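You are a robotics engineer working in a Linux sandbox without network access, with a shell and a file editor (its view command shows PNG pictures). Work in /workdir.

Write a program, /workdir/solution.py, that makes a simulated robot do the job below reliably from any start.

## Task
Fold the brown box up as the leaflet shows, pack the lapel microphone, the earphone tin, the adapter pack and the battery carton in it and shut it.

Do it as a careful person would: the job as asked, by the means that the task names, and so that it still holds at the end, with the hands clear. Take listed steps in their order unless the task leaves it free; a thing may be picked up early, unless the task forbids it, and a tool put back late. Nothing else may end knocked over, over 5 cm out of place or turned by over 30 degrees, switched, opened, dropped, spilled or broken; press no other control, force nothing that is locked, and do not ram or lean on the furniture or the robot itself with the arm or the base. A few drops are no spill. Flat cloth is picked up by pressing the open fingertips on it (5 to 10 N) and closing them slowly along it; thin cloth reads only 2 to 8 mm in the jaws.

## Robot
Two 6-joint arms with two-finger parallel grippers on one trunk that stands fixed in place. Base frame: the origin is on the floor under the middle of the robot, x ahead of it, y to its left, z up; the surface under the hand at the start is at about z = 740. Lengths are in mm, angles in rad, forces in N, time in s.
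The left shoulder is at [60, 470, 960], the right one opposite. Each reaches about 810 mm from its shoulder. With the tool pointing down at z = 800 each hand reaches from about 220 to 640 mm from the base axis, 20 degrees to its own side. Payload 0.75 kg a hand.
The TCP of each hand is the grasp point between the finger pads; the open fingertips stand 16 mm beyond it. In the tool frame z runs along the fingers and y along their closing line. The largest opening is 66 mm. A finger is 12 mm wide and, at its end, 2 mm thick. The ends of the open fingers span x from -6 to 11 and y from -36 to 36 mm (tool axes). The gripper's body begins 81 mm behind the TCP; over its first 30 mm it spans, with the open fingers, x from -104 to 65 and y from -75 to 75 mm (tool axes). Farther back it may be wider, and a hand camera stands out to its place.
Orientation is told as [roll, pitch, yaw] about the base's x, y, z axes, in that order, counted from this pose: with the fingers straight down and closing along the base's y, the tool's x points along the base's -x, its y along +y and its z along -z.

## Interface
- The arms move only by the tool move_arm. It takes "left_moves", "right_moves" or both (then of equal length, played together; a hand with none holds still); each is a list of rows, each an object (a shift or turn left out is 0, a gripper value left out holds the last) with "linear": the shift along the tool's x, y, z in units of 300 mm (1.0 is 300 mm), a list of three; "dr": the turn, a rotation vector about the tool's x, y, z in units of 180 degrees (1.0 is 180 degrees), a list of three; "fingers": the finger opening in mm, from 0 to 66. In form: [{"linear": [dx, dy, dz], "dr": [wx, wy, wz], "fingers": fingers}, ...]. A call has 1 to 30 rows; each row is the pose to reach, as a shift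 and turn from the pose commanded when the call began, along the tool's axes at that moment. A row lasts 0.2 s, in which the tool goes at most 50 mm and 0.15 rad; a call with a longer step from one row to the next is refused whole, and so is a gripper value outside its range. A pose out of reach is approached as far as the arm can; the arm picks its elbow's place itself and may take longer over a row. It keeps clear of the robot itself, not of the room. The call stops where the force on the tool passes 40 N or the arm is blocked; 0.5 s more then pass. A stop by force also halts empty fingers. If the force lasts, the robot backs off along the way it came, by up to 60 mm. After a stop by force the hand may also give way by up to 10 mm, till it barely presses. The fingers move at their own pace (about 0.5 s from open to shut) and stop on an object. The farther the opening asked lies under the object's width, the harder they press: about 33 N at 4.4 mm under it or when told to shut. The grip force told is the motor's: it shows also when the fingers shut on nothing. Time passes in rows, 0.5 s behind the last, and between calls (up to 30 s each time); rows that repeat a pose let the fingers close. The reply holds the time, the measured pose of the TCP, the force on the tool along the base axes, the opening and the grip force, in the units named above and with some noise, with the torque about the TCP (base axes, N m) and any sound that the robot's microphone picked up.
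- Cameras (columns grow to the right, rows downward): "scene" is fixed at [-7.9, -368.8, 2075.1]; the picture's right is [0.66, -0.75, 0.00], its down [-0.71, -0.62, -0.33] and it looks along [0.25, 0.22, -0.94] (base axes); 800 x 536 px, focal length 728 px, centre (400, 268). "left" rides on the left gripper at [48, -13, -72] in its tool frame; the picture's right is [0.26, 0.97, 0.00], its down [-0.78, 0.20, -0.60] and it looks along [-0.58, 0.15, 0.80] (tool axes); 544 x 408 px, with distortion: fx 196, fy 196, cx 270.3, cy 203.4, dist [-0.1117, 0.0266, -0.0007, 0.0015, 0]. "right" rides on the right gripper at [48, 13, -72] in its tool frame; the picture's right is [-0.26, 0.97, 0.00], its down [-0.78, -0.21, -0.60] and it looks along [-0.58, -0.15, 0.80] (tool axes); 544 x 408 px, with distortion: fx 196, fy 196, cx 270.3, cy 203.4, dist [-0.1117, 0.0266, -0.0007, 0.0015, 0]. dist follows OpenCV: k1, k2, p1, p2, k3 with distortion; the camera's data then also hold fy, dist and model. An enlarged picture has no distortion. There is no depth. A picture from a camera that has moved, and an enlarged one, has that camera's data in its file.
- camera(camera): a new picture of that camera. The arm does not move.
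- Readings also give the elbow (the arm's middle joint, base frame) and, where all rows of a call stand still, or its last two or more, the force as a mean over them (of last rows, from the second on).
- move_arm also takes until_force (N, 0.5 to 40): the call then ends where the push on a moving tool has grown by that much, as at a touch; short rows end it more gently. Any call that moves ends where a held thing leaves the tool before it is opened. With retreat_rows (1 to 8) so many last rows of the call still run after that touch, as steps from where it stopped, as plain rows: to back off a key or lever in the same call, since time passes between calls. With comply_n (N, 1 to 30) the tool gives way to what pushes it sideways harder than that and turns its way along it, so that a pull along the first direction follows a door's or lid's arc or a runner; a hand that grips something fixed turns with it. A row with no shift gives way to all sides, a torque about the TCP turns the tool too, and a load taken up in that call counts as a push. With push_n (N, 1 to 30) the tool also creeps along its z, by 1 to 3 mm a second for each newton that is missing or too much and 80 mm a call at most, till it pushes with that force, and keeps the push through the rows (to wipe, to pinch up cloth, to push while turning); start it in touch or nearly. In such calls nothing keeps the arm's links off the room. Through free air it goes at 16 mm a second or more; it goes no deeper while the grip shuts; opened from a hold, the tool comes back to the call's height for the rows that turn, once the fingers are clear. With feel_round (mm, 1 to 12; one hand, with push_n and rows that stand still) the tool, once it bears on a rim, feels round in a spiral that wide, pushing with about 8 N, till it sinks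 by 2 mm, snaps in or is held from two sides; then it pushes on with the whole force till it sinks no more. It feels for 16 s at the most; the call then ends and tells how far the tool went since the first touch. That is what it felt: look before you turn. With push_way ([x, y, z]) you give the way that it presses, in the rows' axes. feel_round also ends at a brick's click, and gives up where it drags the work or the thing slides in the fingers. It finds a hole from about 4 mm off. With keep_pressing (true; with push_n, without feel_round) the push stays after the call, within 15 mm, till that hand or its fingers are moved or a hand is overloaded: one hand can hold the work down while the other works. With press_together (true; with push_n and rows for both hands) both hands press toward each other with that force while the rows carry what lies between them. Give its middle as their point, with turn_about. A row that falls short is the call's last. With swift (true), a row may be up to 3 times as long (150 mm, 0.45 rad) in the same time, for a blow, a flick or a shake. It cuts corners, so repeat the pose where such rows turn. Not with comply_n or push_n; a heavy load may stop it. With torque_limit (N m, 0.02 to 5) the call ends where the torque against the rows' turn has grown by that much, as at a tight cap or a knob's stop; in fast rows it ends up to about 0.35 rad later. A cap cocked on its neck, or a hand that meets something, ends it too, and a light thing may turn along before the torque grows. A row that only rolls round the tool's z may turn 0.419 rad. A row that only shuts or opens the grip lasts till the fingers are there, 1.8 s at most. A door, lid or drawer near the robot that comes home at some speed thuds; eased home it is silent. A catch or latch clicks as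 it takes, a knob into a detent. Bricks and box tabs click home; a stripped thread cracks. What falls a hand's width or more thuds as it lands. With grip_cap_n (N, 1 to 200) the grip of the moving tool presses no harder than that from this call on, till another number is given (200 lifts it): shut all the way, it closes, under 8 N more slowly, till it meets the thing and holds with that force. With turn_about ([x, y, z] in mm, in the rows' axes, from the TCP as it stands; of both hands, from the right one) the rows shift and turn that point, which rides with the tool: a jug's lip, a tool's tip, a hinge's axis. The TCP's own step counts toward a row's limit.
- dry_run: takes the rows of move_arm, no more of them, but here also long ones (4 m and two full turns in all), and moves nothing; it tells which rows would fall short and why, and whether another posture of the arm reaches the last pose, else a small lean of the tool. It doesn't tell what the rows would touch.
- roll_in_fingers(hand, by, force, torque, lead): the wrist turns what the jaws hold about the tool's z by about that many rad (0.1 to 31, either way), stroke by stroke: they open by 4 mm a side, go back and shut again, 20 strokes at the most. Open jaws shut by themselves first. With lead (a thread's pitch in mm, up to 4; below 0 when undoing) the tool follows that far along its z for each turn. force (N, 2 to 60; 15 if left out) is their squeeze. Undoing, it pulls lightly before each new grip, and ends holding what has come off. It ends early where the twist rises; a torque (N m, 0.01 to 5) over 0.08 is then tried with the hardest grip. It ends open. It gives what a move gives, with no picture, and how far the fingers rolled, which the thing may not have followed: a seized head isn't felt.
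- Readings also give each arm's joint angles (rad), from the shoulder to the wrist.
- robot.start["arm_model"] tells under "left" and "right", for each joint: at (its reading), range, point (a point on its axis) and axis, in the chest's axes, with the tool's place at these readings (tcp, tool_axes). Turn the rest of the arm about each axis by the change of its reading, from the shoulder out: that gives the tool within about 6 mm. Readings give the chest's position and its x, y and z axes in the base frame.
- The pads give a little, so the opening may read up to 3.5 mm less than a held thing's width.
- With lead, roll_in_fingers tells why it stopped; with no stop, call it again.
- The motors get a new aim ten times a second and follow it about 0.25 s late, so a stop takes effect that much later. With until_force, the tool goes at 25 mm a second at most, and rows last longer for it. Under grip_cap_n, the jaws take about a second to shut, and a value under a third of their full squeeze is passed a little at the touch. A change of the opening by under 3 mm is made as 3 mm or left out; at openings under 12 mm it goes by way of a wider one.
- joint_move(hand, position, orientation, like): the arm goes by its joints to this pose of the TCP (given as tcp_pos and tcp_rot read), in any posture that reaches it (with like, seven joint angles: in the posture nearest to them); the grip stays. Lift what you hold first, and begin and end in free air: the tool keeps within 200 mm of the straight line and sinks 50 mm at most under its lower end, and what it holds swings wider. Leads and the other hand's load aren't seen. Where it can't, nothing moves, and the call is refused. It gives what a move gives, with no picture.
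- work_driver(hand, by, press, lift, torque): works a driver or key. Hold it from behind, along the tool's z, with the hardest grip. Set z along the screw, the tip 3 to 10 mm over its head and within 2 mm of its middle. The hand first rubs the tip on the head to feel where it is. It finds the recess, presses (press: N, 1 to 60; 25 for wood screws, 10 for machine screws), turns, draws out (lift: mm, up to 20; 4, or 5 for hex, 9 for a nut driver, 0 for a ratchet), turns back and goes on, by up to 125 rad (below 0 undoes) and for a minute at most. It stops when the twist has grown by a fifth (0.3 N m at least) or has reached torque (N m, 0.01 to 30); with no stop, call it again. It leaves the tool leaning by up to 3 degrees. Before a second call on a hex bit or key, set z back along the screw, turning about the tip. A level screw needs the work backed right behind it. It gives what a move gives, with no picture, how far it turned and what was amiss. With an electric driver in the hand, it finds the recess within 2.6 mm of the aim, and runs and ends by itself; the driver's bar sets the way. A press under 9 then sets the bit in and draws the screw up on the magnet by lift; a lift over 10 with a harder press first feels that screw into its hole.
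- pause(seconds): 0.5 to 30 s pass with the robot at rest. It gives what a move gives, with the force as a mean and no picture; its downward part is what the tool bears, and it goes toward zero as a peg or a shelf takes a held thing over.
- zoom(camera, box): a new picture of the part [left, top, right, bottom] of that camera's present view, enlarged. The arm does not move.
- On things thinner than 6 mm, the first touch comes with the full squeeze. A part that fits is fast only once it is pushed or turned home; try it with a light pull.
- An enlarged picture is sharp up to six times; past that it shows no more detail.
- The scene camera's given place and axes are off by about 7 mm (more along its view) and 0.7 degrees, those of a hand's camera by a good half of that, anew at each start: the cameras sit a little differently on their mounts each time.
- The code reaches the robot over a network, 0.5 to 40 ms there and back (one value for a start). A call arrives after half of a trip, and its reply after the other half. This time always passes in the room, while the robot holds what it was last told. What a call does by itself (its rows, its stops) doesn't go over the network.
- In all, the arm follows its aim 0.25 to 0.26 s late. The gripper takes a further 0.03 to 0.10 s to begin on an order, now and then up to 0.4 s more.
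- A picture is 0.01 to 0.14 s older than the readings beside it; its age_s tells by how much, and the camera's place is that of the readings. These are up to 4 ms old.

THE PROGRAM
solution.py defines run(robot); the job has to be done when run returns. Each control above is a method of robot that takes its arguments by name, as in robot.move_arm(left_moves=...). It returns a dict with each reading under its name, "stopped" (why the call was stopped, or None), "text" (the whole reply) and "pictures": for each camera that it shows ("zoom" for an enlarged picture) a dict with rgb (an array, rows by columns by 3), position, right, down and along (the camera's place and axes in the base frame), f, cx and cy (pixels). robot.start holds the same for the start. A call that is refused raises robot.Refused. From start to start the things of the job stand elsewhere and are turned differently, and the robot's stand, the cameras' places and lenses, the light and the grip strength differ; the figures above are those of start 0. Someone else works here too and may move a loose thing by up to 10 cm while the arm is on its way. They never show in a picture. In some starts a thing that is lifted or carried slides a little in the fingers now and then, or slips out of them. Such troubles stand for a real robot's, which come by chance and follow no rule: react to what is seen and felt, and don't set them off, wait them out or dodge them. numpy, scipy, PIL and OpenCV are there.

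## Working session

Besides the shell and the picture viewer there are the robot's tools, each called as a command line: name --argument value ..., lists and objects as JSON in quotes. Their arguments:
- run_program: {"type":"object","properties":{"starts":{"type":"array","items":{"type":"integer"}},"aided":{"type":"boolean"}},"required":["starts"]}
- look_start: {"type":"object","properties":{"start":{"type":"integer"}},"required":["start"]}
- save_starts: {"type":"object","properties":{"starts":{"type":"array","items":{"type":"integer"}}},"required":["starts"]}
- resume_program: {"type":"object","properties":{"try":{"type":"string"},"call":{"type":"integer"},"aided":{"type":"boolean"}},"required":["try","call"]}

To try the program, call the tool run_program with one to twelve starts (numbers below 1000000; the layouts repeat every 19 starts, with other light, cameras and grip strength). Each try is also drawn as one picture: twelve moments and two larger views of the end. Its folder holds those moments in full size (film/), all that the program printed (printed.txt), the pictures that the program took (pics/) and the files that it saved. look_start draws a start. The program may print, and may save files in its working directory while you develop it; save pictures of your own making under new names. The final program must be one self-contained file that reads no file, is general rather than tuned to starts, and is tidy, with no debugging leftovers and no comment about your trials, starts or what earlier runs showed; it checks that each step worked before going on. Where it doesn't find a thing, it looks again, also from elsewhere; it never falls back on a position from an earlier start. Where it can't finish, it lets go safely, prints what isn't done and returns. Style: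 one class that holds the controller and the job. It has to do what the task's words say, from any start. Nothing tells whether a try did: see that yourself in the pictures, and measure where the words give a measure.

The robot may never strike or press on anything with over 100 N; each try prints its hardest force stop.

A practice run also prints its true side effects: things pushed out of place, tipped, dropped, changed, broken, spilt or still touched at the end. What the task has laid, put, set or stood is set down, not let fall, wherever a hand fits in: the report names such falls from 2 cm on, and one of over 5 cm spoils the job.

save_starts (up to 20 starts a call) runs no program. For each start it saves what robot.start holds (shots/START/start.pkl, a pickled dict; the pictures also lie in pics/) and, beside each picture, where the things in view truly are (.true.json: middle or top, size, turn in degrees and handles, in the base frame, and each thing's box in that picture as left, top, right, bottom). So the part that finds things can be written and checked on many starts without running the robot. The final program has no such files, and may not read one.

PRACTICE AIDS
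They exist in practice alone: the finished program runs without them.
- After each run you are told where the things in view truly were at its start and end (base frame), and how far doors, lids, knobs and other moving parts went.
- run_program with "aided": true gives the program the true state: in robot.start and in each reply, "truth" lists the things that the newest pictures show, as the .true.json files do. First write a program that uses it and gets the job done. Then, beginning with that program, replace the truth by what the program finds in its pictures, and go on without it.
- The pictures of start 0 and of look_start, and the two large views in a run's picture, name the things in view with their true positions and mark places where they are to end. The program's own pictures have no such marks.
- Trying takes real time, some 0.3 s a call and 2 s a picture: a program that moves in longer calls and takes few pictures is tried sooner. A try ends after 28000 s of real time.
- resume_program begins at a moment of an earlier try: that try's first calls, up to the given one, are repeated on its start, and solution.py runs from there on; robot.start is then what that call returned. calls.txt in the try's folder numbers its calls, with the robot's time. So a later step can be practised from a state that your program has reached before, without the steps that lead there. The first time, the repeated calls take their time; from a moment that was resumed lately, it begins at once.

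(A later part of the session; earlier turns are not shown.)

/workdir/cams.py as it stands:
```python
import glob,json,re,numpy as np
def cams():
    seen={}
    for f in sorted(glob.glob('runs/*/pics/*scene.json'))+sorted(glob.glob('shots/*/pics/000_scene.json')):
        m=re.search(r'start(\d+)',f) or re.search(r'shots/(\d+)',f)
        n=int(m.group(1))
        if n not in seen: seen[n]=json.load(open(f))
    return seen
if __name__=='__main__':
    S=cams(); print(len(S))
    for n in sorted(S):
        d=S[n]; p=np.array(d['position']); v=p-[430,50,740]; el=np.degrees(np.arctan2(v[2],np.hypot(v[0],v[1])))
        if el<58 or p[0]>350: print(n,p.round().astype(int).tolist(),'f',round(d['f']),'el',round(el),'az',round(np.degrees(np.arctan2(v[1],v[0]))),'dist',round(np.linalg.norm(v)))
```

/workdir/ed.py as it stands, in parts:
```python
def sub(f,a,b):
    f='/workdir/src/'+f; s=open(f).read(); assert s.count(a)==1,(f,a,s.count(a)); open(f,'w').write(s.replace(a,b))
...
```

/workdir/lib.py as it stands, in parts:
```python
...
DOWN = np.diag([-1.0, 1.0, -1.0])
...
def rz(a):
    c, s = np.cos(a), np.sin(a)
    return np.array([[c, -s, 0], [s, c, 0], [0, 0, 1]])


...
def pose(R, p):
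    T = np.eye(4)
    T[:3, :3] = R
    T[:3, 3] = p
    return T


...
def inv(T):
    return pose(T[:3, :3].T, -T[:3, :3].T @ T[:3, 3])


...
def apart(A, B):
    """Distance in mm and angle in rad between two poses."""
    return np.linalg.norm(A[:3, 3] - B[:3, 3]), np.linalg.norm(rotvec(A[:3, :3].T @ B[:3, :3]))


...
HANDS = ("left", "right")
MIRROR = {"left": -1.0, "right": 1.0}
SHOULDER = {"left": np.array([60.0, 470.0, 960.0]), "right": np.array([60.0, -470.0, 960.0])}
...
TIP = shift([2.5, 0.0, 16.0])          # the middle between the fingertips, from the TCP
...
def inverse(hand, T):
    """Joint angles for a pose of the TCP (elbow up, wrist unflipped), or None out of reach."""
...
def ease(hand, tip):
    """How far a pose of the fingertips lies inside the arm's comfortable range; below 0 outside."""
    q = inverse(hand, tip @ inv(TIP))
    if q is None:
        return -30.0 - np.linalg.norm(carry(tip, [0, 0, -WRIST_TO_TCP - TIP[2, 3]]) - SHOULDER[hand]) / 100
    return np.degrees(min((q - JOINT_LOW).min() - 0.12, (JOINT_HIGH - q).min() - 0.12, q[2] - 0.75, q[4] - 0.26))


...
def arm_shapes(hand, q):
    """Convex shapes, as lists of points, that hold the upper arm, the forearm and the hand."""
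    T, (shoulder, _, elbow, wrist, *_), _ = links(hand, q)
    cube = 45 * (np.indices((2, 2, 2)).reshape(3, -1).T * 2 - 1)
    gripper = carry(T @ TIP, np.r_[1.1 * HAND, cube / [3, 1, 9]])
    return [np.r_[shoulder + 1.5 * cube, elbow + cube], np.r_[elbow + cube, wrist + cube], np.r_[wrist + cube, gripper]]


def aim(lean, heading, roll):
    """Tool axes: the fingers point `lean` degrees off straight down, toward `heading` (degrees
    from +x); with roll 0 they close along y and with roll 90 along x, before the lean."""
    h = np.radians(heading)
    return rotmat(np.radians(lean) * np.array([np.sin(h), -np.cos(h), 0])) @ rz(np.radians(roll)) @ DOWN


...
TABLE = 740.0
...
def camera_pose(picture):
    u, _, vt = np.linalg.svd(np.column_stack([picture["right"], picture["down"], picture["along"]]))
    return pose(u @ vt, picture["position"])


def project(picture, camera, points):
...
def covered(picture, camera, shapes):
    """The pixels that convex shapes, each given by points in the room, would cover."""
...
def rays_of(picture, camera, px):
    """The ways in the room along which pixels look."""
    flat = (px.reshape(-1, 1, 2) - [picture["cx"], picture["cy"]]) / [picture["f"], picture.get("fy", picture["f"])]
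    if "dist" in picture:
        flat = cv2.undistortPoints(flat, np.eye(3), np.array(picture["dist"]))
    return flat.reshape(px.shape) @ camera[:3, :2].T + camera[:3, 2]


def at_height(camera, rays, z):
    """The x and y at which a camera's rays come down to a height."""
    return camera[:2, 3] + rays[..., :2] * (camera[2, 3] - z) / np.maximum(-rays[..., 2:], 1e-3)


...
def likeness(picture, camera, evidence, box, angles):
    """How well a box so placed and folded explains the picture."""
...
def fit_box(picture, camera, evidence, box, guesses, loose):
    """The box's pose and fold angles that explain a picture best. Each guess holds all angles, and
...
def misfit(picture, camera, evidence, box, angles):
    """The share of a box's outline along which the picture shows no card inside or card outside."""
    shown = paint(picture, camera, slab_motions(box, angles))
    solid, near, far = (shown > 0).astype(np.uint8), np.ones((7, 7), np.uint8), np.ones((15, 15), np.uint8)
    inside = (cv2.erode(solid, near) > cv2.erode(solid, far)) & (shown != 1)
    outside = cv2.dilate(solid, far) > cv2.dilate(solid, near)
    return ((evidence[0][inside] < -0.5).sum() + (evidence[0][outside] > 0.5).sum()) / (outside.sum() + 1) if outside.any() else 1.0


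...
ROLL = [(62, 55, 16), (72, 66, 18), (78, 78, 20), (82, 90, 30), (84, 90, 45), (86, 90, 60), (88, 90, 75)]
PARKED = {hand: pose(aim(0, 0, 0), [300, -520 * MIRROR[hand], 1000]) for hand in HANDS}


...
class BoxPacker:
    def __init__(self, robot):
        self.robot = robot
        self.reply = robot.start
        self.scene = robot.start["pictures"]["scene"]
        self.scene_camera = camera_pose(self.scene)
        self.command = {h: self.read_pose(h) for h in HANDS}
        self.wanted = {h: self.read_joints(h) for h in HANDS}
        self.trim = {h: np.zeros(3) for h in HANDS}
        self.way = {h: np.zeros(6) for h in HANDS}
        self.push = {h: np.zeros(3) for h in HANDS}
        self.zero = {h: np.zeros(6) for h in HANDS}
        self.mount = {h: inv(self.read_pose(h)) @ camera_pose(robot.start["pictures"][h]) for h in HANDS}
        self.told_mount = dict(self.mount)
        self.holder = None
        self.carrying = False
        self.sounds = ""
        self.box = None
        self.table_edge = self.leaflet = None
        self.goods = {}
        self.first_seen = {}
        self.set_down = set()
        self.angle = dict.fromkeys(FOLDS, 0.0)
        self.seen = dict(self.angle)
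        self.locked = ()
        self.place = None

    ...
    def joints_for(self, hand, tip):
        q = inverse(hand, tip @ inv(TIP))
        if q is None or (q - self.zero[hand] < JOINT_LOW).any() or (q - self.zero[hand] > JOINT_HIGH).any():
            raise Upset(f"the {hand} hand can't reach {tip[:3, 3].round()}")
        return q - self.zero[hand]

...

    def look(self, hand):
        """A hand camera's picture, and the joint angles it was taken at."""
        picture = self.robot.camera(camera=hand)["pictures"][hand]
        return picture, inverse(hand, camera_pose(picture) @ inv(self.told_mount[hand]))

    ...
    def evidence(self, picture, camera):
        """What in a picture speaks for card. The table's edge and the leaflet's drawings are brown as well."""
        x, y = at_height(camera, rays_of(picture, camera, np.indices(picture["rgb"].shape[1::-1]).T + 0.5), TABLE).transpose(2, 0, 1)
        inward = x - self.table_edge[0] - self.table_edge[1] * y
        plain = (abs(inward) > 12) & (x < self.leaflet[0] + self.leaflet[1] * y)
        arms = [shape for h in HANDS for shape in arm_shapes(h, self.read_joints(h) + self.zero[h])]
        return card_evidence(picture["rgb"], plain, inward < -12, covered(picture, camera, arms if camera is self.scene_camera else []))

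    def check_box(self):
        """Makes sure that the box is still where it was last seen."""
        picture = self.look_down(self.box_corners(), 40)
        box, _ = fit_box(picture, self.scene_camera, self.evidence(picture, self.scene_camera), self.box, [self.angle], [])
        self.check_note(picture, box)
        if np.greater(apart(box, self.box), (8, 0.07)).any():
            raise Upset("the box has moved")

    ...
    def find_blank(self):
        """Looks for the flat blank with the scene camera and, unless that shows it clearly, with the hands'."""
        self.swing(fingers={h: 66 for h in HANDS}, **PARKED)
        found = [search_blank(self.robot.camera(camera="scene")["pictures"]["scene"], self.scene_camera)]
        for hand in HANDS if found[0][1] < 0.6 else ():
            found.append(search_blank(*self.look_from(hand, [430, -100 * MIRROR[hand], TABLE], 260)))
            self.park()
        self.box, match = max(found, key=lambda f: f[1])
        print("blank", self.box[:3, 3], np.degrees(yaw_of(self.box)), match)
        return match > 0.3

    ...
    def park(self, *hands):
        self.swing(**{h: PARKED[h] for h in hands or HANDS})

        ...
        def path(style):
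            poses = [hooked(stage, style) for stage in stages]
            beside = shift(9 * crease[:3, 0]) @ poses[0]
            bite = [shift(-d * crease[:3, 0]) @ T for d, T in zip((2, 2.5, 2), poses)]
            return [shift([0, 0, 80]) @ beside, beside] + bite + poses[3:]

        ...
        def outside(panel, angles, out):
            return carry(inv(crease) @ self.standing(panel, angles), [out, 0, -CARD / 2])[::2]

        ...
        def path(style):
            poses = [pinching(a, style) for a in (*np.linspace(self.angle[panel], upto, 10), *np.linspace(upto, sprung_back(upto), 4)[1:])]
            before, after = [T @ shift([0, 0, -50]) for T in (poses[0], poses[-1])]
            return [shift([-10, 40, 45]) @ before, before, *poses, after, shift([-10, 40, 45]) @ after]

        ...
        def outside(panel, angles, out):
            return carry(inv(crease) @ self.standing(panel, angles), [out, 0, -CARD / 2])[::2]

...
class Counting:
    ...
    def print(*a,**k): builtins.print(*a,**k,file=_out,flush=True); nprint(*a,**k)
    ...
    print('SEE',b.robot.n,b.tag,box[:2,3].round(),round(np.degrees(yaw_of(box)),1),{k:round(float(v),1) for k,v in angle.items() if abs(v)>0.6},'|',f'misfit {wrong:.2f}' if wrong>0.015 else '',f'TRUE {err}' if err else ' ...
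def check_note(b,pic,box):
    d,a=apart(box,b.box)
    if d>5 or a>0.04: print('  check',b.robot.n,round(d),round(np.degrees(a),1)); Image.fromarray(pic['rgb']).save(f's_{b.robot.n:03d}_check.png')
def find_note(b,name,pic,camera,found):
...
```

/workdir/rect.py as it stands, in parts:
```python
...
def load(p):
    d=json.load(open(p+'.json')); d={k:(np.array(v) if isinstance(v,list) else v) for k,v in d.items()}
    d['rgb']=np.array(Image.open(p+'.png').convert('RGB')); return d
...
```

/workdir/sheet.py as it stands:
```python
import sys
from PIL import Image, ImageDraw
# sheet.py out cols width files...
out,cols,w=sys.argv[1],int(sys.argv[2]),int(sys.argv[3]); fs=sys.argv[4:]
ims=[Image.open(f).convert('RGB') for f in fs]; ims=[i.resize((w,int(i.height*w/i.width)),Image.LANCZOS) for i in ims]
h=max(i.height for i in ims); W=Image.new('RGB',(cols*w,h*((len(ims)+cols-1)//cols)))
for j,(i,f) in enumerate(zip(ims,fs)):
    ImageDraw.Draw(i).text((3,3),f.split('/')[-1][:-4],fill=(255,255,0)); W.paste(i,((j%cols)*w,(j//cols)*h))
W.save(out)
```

View /workdir/tmp/a.png

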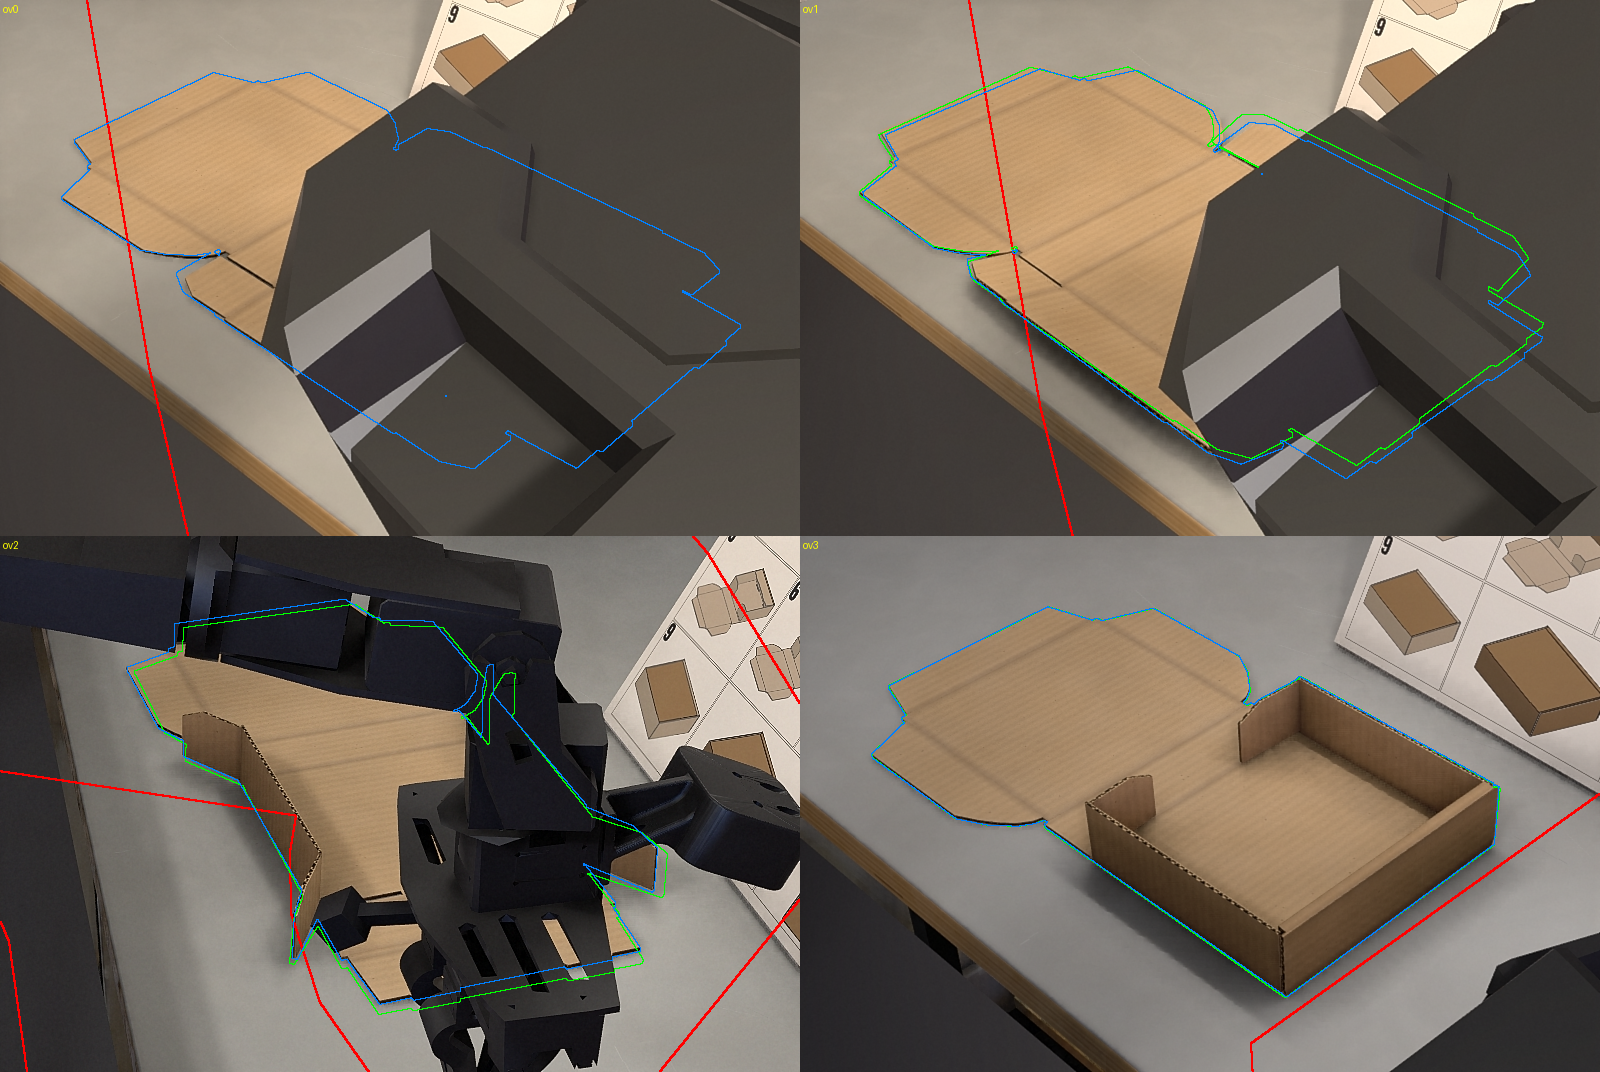

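```bash
cd /workdir && python3 sheet.py tmp/a.png 3 640 shots/213/pics/000_scene.png shots/245/pics/000_scene.png shots/277/pics/000_scene.png shots/232/pics/000_scene.png shots/324/pics/000_scene.png runs/081_start171/pics/000_scene.png runs/081_start167/pics/000_scene.png $(ls runs/*start124/pics/000_scene.png | head -1) $(ls runs/*start108/pics/000_scene.png | head -1); python3 - <<'E'
import pickle,numpy as np,glob
P=[]
for f in glob.glob('shots/*/start.pkl'):
    d=pickle.load(open(f,'rb')); P.append(np.r_[d['left_tcp_pos'],d['right_tcp_pos']])
P=np.array(P); print(P.min(0),P.max(0))
for n in (213,245,277,232,324,299,300):
    d=pickle.load(open(f'shots/{n}/start.pkl','rb')); print(n,d['left_tcp_pos'],d['right_tcp_pos'])
E
```

```text
[ 283.3  -32.7  943.9  284.4 -467.4  967.3] [ 352.1   73.  1073.3  477.8 -233.  1075.5]
213 [287.5, 16.7, 1041.9] [306.8, -327.3, 1028.2]
245 [350.7, 25.4, 990.3] [397.1, -280.0, 1040.4]
277 [351.3, -4.7, 966.0] [369.9, -359.7, 1014.7]
232 [349.8, 38.4, 1025.0] [465.9, -366.7, 982.0]
324 [287.2, 20.4, 1056.4] [383.1, -332.0, 1030.0]
299 [346.9, 60.9, 982.9] [420.7, -311.6, 984.3]
300 [348.6, 48.8, 999.1] [365.8, -343.8, 1019.7]
```

View /workdir/tmp/a.png

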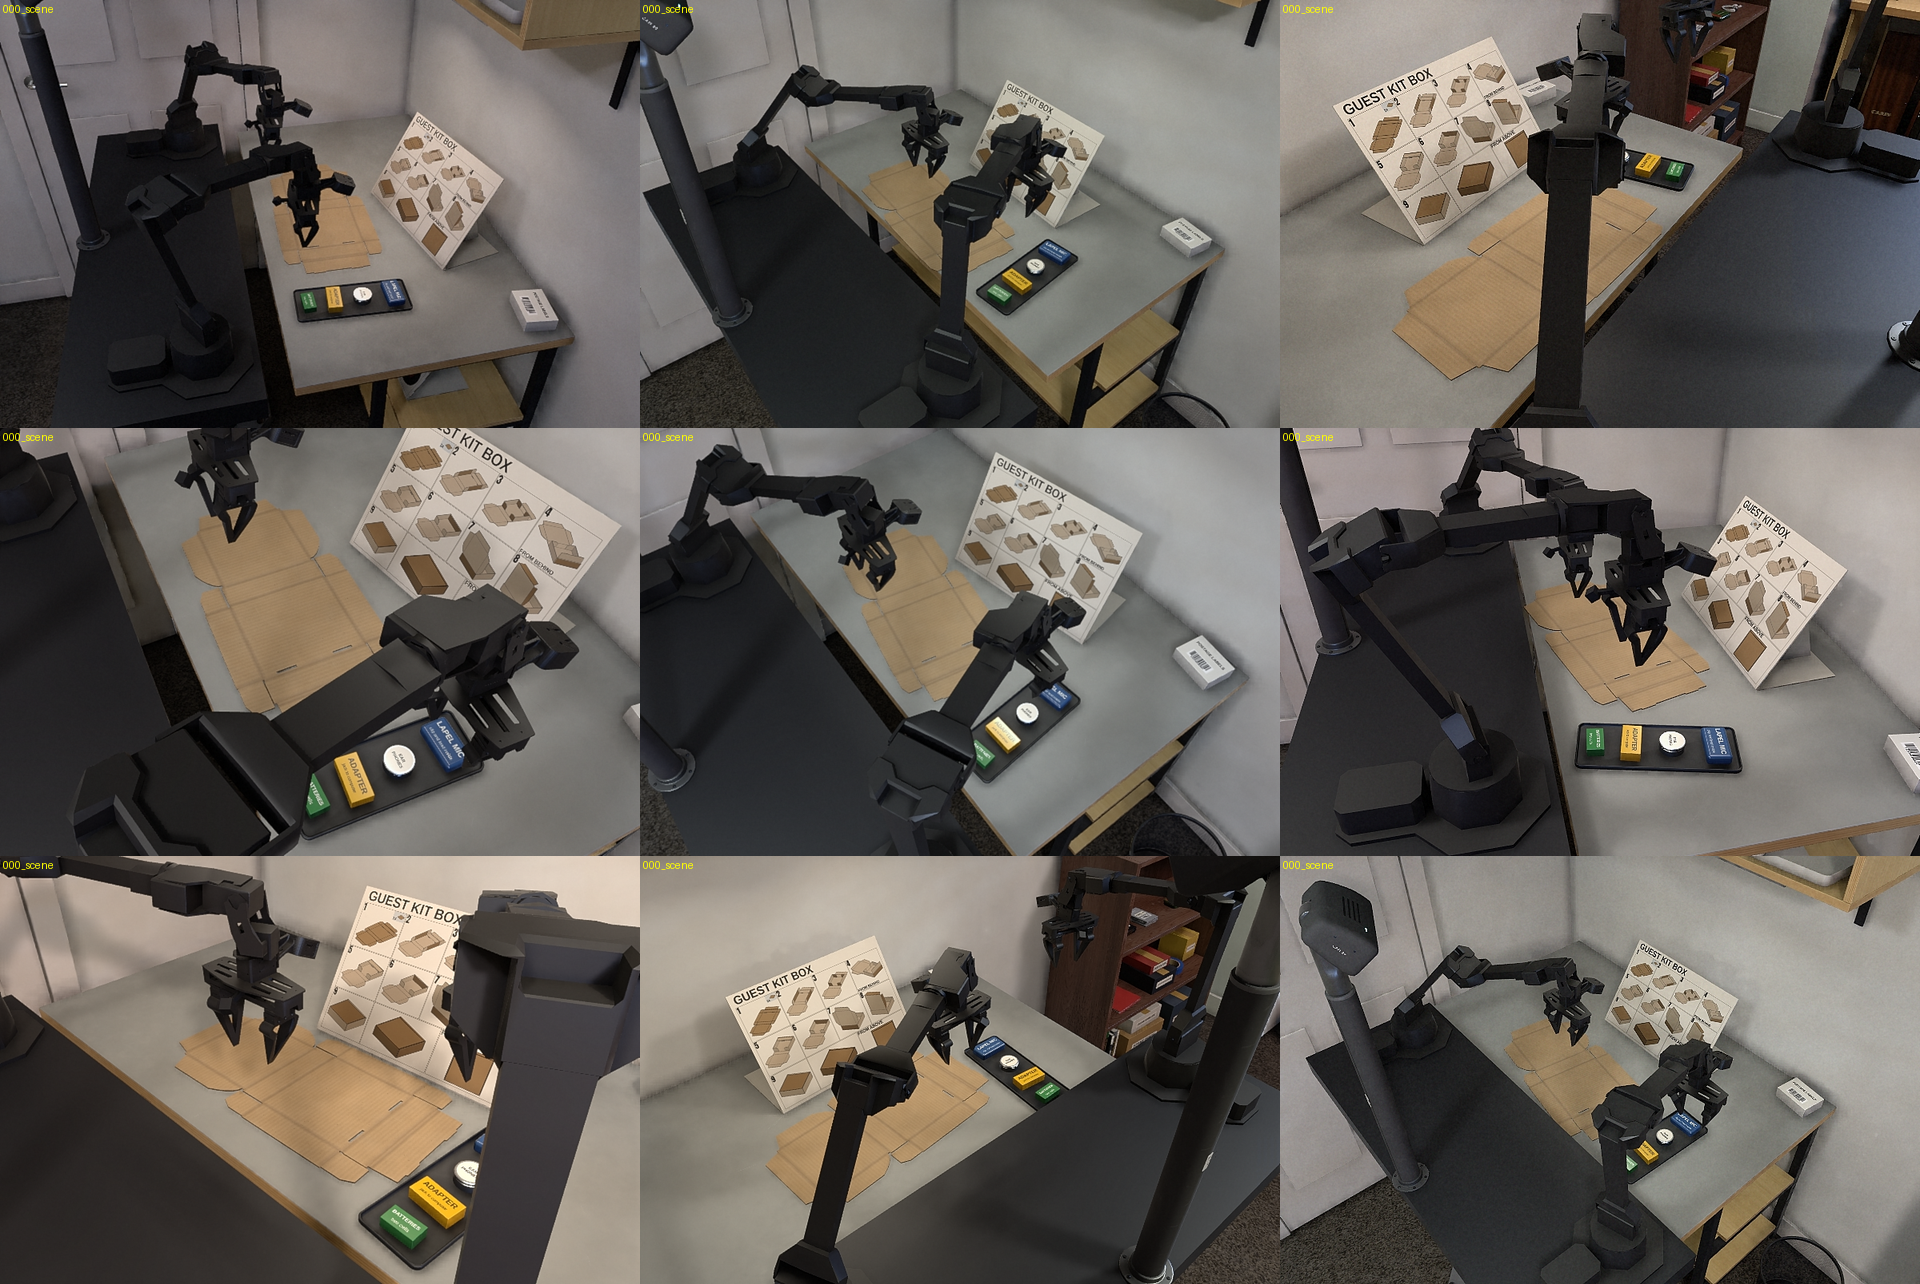

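```bash
cd /workdir && grep -l "box has moved" runs/0[6-8]*/out.txt | while read f; do echo $f $(grep -c "box has moved" $f); done; cat > vt10.py <<'E'
from lib import *
from cams import cams
S=cams()
def unp(n,px,z):
    d=S[n]; c=camera_pose(d); return at_height(c,rays_of(d,c,np.array([px],float)*1.25),z)[0].round()
print('213 table corners',unp(213,(410,112),740),unp(213,(245,127),740),unp(213,(572,338),740),unp(213,(296,392),740),'stand',unp(213,(97,138),835),unp(213,(40,412),835),unp(213,(268,402),835),'mast',unp(213,(92,242),835),'wall at floor',unp(213,(0,262),0),unp(213,(80,235),0))
print('245',unp(245,(806-640,150),740),unp(245,(958-640,90),740),unp(245,(1222-640,254),740),'mast',unp(245,(735-640,312),835),'wall floor',unp(245,(0,360),0),unp(245,(70,328),0))
E
python3 vt10.py
```

```text
runs/081_start167/out.txt 9
runs/081_start171/out.txt 12
213 table corners [952. 684.] [285. 707.] [ 931. -530.] [ 246. -534.] stand [-235.  567.] [-266. -536.] [ 175. -613.] mast [-208.  -12.] wall at floor [-886. 1022.] [-539. 1149.]
245 [312. 709.] [1024.  744.] [ 991. -517.] mast [-194.   23.] wall floor [-448.  864.] [-177.  856.]
```

```bash
cd /workdir && cat > vt10.py <<'E'
from lib import *
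from cams import cams
import itertools
S=cams()
box=np.array([(x,y,z) for x in np.linspace(290,580,6) for y in np.linspace(-200,450,12) for z in (740,)]+[(x,y,900) for x in (340,430,520) for y in (50,150)],float)
goods=np.array([(x,y,750) for x in np.linspace(280,600,5) for y in (-260,-330)],float)
def hidden(d,hand,T,P):
    q=inverse(hand,T@inv(TIP)); c=camera_pose(d); px=project(d,c,P)
    out=np.zeros(len(P),bool)
    for s in arm_shapes(hand,q):
        hull=cv2.convexHull(project(d,c,np.asarray(s,float)).clip(-9999,9999).astype(np.float32))
        out|=np.array([cv2.pointPolygonTest(hull,tuple(map(float,p)),False)>0 for p in px])
    return out.mean()
def cand(hand,head,r,z):
    h=np.radians(head)*MIRROR[hand]
    return pose(aim(0,0,np.degrees(h)),np.r_[SHOULDER[hand][:2]+r*np.array([np.cos(h),np.sin(h)]),z])
if __name__=='__main__':
  for n in sorted(S):
    d=dict(S[n])
    for hand in HANDS:
        h0=hidden(d,hand,PARKED[hand],box); g0=hidden(d,hand,PARKED[hand],goods)
        if h0>0.02 or g0>0.25:
            res=[]
            for head in range(-165,166,15):
                for r,z in ((245,1000),(330,960),(420,940),(500,920)):
                    T=cand(hand,head,r,z)
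                    if ease(hand,T)<-6 or T[1,3]>640 or T[1,3]<-900 or np.hypot(T[0,3]+210,T[1,3])<260 or T[0,3]<-330: continue
                    res.append((round(hidden(d,hand,T,box),2),round(hidden(d,hand,T,goods),2),head,r))
            res.sort(key=lambda k:k[0]+0.2*k[1]+abs(k[2])/3000+k[3]/20000)
            print(n,np.round(d['position']).astype(int),hand,round(h0,2),round(g0,2),*[f'{a}/{b}@{h},{r}' for a,b,h,r in res[:4]])
E
python3 vt10.py
```

```text
9 [   11 -1137  2043] right 0.32 0.7 0.0/0.0@-75,245 0.0/0.0@-75,330 0.0/0.0@-90,245 0.0/0.0@90,245
104 [ -121 -1118  2018] right 0.37 0.7 0.0/0.0@-90,245 0.0/0.0@90,245 0.0/0.0@-90,330 0.0/0.0@90,330
108 [-423 -970 2043] right 0.29 0.8 0.0/0.0@-135,500 0.0/0.0@-150,420 0.0/0.0@150,420 0.0/0.2@-120,420
124 [-409  592 1746] left 0.36 0.0 0.19/0.0@-15,500 0.23/0.0@0,500 0.23/0.0@-15,420 0.24/0.0@-30,330
154 [-216 -755 2247] right 0.0 0.7 0.0/0.0@-30,500 0.0/0.0@-45,420 0.0/0.0@-45,500 0.0/0.0@-60,420
167 [-144 -536 1382] right 0.46 1.0 0.0/0.2@-45,500 0.0/0.1@-135,500 0.0/0.2@-90,420 0.0/0.2@-105,420
170 [-123 -525 1455] right 0.31 1.0 0.0/0.1@-30,500 0.0/0.1@-45,420 0.0/0.1@-45,500 0.0/0.1@-60,420
171 [  110 -1088  1511] right 0.87 0.2 0.0/0.0@75,245 0.0/0.0@-90,245 0.0/0.0@90,245 0.0/0.0@-90,330
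213 [  118 -1334  1846] right 0.68 0.3 0.0/0.0@-75,245 0.0/0.0@75,245 0.0/0.0@-75,330 0.0/0.0@75,330
232 [ 182 -588 1567] right 0.01 0.9 0.0/0.0@-45,245 0.0/0.0@-45,330 0.0/0.0@-60,245 0.0/0.0@-30,500
245 [ -354 -1033  1867] right 0.53 0.6 0.01/0.2@-135,500 0.04/0.2@-135,420 0.05/0.2@-150,420 0.05/0.3@-120,420
277 [ -74  594 1412] left 0.95 1.0 0.0/0.0@150,420 0.33/0.0@-15,500 0.44/0.0@0,500 0.47/0.0@-15,420
324 [ -29 -696 1896] right 0.01 0.9 0.0/0.0@-30,500 0.0/0.0@-45,420 0.0/0.0@-75,245 0.0/0.0@-45,500
```

```bash
cd /workdir && cat > vt11.py <<'E'
from vt10 import *
def cand2(hand,head,r,z,lean):
    h=head*MIRROR[hand]
    return pose(aim(lean,h,h),np.r_[SHOULDER[hand][:2]+r*np.array([np.cos(np.radians(h)),np.sin(np.radians(h))]),z])
for n in (124,277):
    for c in [(-15,500,920,0),(-12,600,900,25),(-11,660,900,35),(-10,720,900,50),(-10,700,950,55),(-10,740,930,65),(-25,330,960,0),(-35,245,1000,0)]:
        T=cand2('left',*c); print(n,c,T[:3,3].round(),round(ease('left',T)),np.degrees(inverse('left',T@inv(TIP))).round(),round(hidden(S[n],'left',T,box),2))
for n in (9,104,108,154,167,170,171,213,232,245,324):
    print(n,*[f"{hidden(S[n],'right',T,box):.2f}/{hidden(S[n],'right',T,goods):.1f}" for c in [(-12,245,1000,0),(-45,420,950,0),(-40,600,930,25),(-85,245,1000,0),(-90,420,950,0),(-135,420,950,0),(-150,420,960,0)] for T in [cand2('right',*c)]])
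E
python3 vt11.py
```

```text
124 (-15, 500, 920, 0) [543. 599. 920.] 25 [-15.  31.  68.  -0.  80.   0.] 0.19
124 (-12, 600, 900, 25) [647. 595. 900.] 27 [-12.  35.  70.  -0.  50.   0.] 0.19
124 (-11, 660, 900, 35) [708. 596. 900.] 17 [-11.  42.  60.  -0.  43.   0.] 0.18
124 (-10, 720, 900, 50) [769. 595. 900.] 11 [-10.  49.  55.   0.  26.  -0.] 0.18
124 (-10, 700, 950, 55) [749. 592. 950.] 5 [-10.  39.  66.   0.  20.  -0.] 0.19
124 (-10, 740, 930, 65) [789. 598. 930.] -9 [-10.  47.  61.   0.   6.  -0.] 0.18
124 (-25, 330, 960, 0) [359. 609. 960.] 45 [-25.  -3. 110.  -0.  73.  -0.] 0.24
124 (-35, 245, 1000, 0) [ 261.  611. 1000.] 37 [-35. -21. 119.  -0.  81.   0.] 0.41
277 (-15, 500, 920, 0) [543. 599. 920.] 25 [-15.  31.  68.  -0.  80.   0.] 0.33
277 (-12, 600, 900, 25) [647. 595. 900.] 27 [-12.  35.  70.  -0.  50.   0.] 0.33
277 (-11, 660, 900, 35) [708. 596. 900.] 17 [-11.  42.  60.  -0.  43.   0.] 0.31
277 (-10, 720, 900, 50) [769. 595. 900.] 11 [-10.  49.  55.   0.  26.  -0.] 0.31
277 (-10, 700, 950, 55) [749. 592. 950.] 5 [-10.  39.  66.   0.  20.  -0.] 0.31
277 (-10, 740, 930, 65) [789. 598. 930.] -9 [-10.  47.  61.   0.   6.  -0.] 0.31
277 (-25, 330, 960, 0) [359. 609. 960.] 45 [-25.  -3. 110.  -0.  73.  -0.] 0.79
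277 (-35, 245, 1000, 0) [ 261.  611. 1000.] 37 [-35. -21. 119.  -0.  81.   0.] 0.99
9 0.32/0.7 0.08/0.6 0.00/0.6 0.00/0.0 0.00/0.0 0.00/0.0 0.00/0.0
104 0.37/0.8 0.14/0.8 0.00/0.8 0.01/0.2 0.00/0.0 0.00/0.0 0.00/0.0
108 0.29/0.8 0.04/1.0 0.00/0.6 0.24/0.6 0.00/0.5 0.01/0.2 0.01/0.2
154 0.00/0.7 0.00/0.0 0.00/0.0 0.01/0.2 0.00/0.0 0.00/0.0 0.00/0.0
167 0.46/1.0 0.00/0.5 0.00/0.3 0.37/1.0 0.00/0.2 0.00/0.3 0.00/1.0
170 0.31/1.0 0.00/0.1 0.00/0.1 0.41/1.0 0.00/0.1 0.00/0.1 0.00/0.1
171 0.88/0.2 0.97/0.8 0.68/0.9 0.00/0.0 0.00/0.0 0.00/0.0 0.00/0.0
213 0.69/0.3 0.31/0.9 0.23/1.0 0.00/0.0 0.00/0.0 0.00/0.0 0.00/0.0
232 0.01/0.9 0.00/0.0 0.00/0.0 0.00/0.0 0.00/0.0 0.00/0.0 0.00/0.0
245 0.53/0.6 0.19/1.0 0.06/1.0 0.55/0.8 0.13/0.7 0.08/0.2 0.05/0.2
324 0.01/0.8 0.00/0.0 0.00/0.0 0.00/0.0 0.00/0.0 0.00/0.0 0.00/0.0
```

```bash
cd /workdir && cp -r src tmp/src_081 && cat ed.py && python3 - <<'E'
from ed import *
sub('c_core.py','''PARKED = {hand: pose(aim(0, 0, 0), [300, -520 * MIRROR[hand], 1000]) for hand in HANDS}
''','''PARKING = {"left": [(300, 520, 1000), (540, 600, 920)],
           "right": [(300, -520, 1000), (360, -770, 950), (60, -890, 950), (-240, -770, 950)]}
''')
sub('c_core.py','''        self.told_mount = dict(self.mount)
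''','''        self.told_mount = dict(self.mount)
        self.parked = {h: self.out_of_sight(h) for h in HANDS}
''')
sub('c_core.py','''    def look(self, hand):
''','''    def out_of_sight(self, hand):
        """The resting pose in which an arm hides least of the work from the scene camera."""
        work = np.array([(x, y, TABLE) for x in range(290, 600, 50) for y in range(-330, 460, 50)])
        column, row = np.clip(project(self.scene, self.scene_camera, work), 0, np.array(self.scene["rgb"].shape[1::-1]) - 1).astype(int).T
        poses = [pose(rz(np.arctan2(y - SHOULDER[hand][1], x - SHOULDER[hand][0])) @ DOWN, [x, y, z]) for x, y, z in PARKING[hand]]
        hidden = [covered(self.scene, self.scene_camera, arm_shapes(hand, self.joints_for(hand, T)))[row, column].mean() for T in poses]
        print("hidden", hand, np.round(hidden, 2))
        return poses[np.argmin(hidden + 0.015 * np.arange(len(poses)))]

    def look(self, hand):
''')
sub('c_core.py','**PARKED)','**self.parked)')
sub('d_fold.py','{h: PARKED[h] for h in hands or HANDS}','{h: self.parked[h] for h in hands or HANDS}')
sub('b_fit.py','''    """The share of a box's outline along which the picture shows no card inside or card outside."""''','''    """The share of a box's outline along which the picture shows no card inside or card outside,
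    plus the share by which the arms hide more than half of it."""''')
sub('b_fit.py','''    return ((evidence[0][inside] < -0.5).sum() + (evidence[0][outside] > 0.5).sum()) / (outside.sum() + 1) if outside.any() else 1.0
''','''    if not outside.any():
        return 1.0
    within, without = evidence[0][inside], evidence[0][outside]
    return ((within < -0.5).sum() + (without > 0.5).sum()) / len(without) + max((without == 0).mean() - 0.5, 0)
''')
sub('c_core.py','''        box, _ = fit_box(picture, self.scene_camera, self.evidence(picture, self.scene_camera), self.box, [self.angle], [])
        self.check_note(picture, box)
        if np.greater(apart(box, self.box), (8, 0.07)).any():
''','''        view = picture, self.scene_camera, self.evidence(picture, self.scene_camera)
        box, _ = fit_box(*view, self.box, [self.angle], [])
        gain = likeness(*view, box, self.angle) - likeness(*view, self.box, self.angle)
        self.check_note(picture, box, gain)
        if gain > 800 and np.greater(apart(box, self.box), (8, 0.07)).any():
''')
sub('dev.py','''def check_note(b,pic,box):''','''def check_note(b,pic,box,gain):''')
sub('dev.py','''round(np.degrees(a),1)); Image''','''round(np.degrees(a),1),'gain',round(gain)); Image''')
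E
grep -n PARKED src/* mock*.py; ./mk.sh e15.py; cat e15.py; python3 - <<'E'
import sys; sys.path.insert(0,'/workdir')
from lib import *
class R: pass
for n in (213,232,245,277,299,300,312,324,329,337,237,200):
    r=R(); r.start=pickle.load(open(f'shots/{n}/start.pkl','rb')); b=BoxPacker(r); print(n,{h:T[:3,3] for h,T in b.parked.items()})
E
```

```text
def sub(f,a,b):
    f='/workdir/src/'+f; s=open(f).read(); assert s.count(a)==1,(f,a,s.count(a)); open(f,'w').write(s.replace(a,b))
def between(f,a,b,new):
    f='/workdir/src/'+f; s=open(f).read(); assert s.count(a)==1,(f,a,s.count(a)); i=s.index(a); j=s.index(b,i+1) if b else len(s); open(f,'w').write(s[:i]+new+s[j:])
def run(robot):
    begin(robot).job()
hidden left [0. 0.]
hidden right [0.67 0.46 0.   0.  ]
213 {'left': array([ 300.,  520., 1000.]), 'right': array([  60., -890.,  950.])}
hidden left [0. 0.]
hidden right [0.16 0.   0.   0.  ]
232 {'left': array([ 300.,  520., 1000.]), 'right': array([ 360., -770.,  950.])}
hidden left [0. 0.]
hidden right [0.59 0.35 0.21 0.09]
245 {'left': array([ 300.,  520., 1000.]), 'right': array([-240., -770.,  950.])}
hidden left [0.97 0.29]
hidden right [0. 0. 0. 0.]
277 {'left': array([540., 600., 920.]), 'right': array([ 300., -520., 1000.])}
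hidden left [0. 0.]
hidden right [0. 0. 0. 0.]
299 {'left': array([ 300.,  520., 1000.]), 'right': array([ 300., -520., 1000.])}
hidden left [0. 0.]
hidden right [0. 0. 0. 0.]
300 {'left': array([ 300.,  520., 1000.]), 'right': array([ 300., -520., 1000.])}
hidden left [0. 0.]
hidden right [0. 0. 0. 0.]
312 {'left': array([ 300.,  520., 1000.]), 'right': array([ 300., -520., 1000.])}
hidden left [0. 0.]
hidden right [0.15 0.   0.   0.  ]
324 {'left': array([ 300.,  520., 1000.]), 'right': array([ 360., -770.,  950.])}
hidden left [0. 0.]
hidden right [0. 0. 0. 0.]
329 {'left': array([ 300.,  520., 1000.]), 'right': array([ 300., -520., 1000.])}
hidden left [0. 0.]
hidden right [0. 0. 0. 0.]
337 {'left': array([ 300.,  520., 1000.]), 'right': array([ 300., -520., 1000.])}
hidden left [0. 0.]
hidden right [0. 0. 0. 0.]
237 {'left': array([ 300.,  520., 1000.]), 'right': array([ 300., -520., 1000.])}
hidden left [0. 0.]
hidden right [0. 0. 0. 0.]
200 {'left': array([ 300.,  520., 1000.]), 'right': array([ 300., -520., 1000.])}
```

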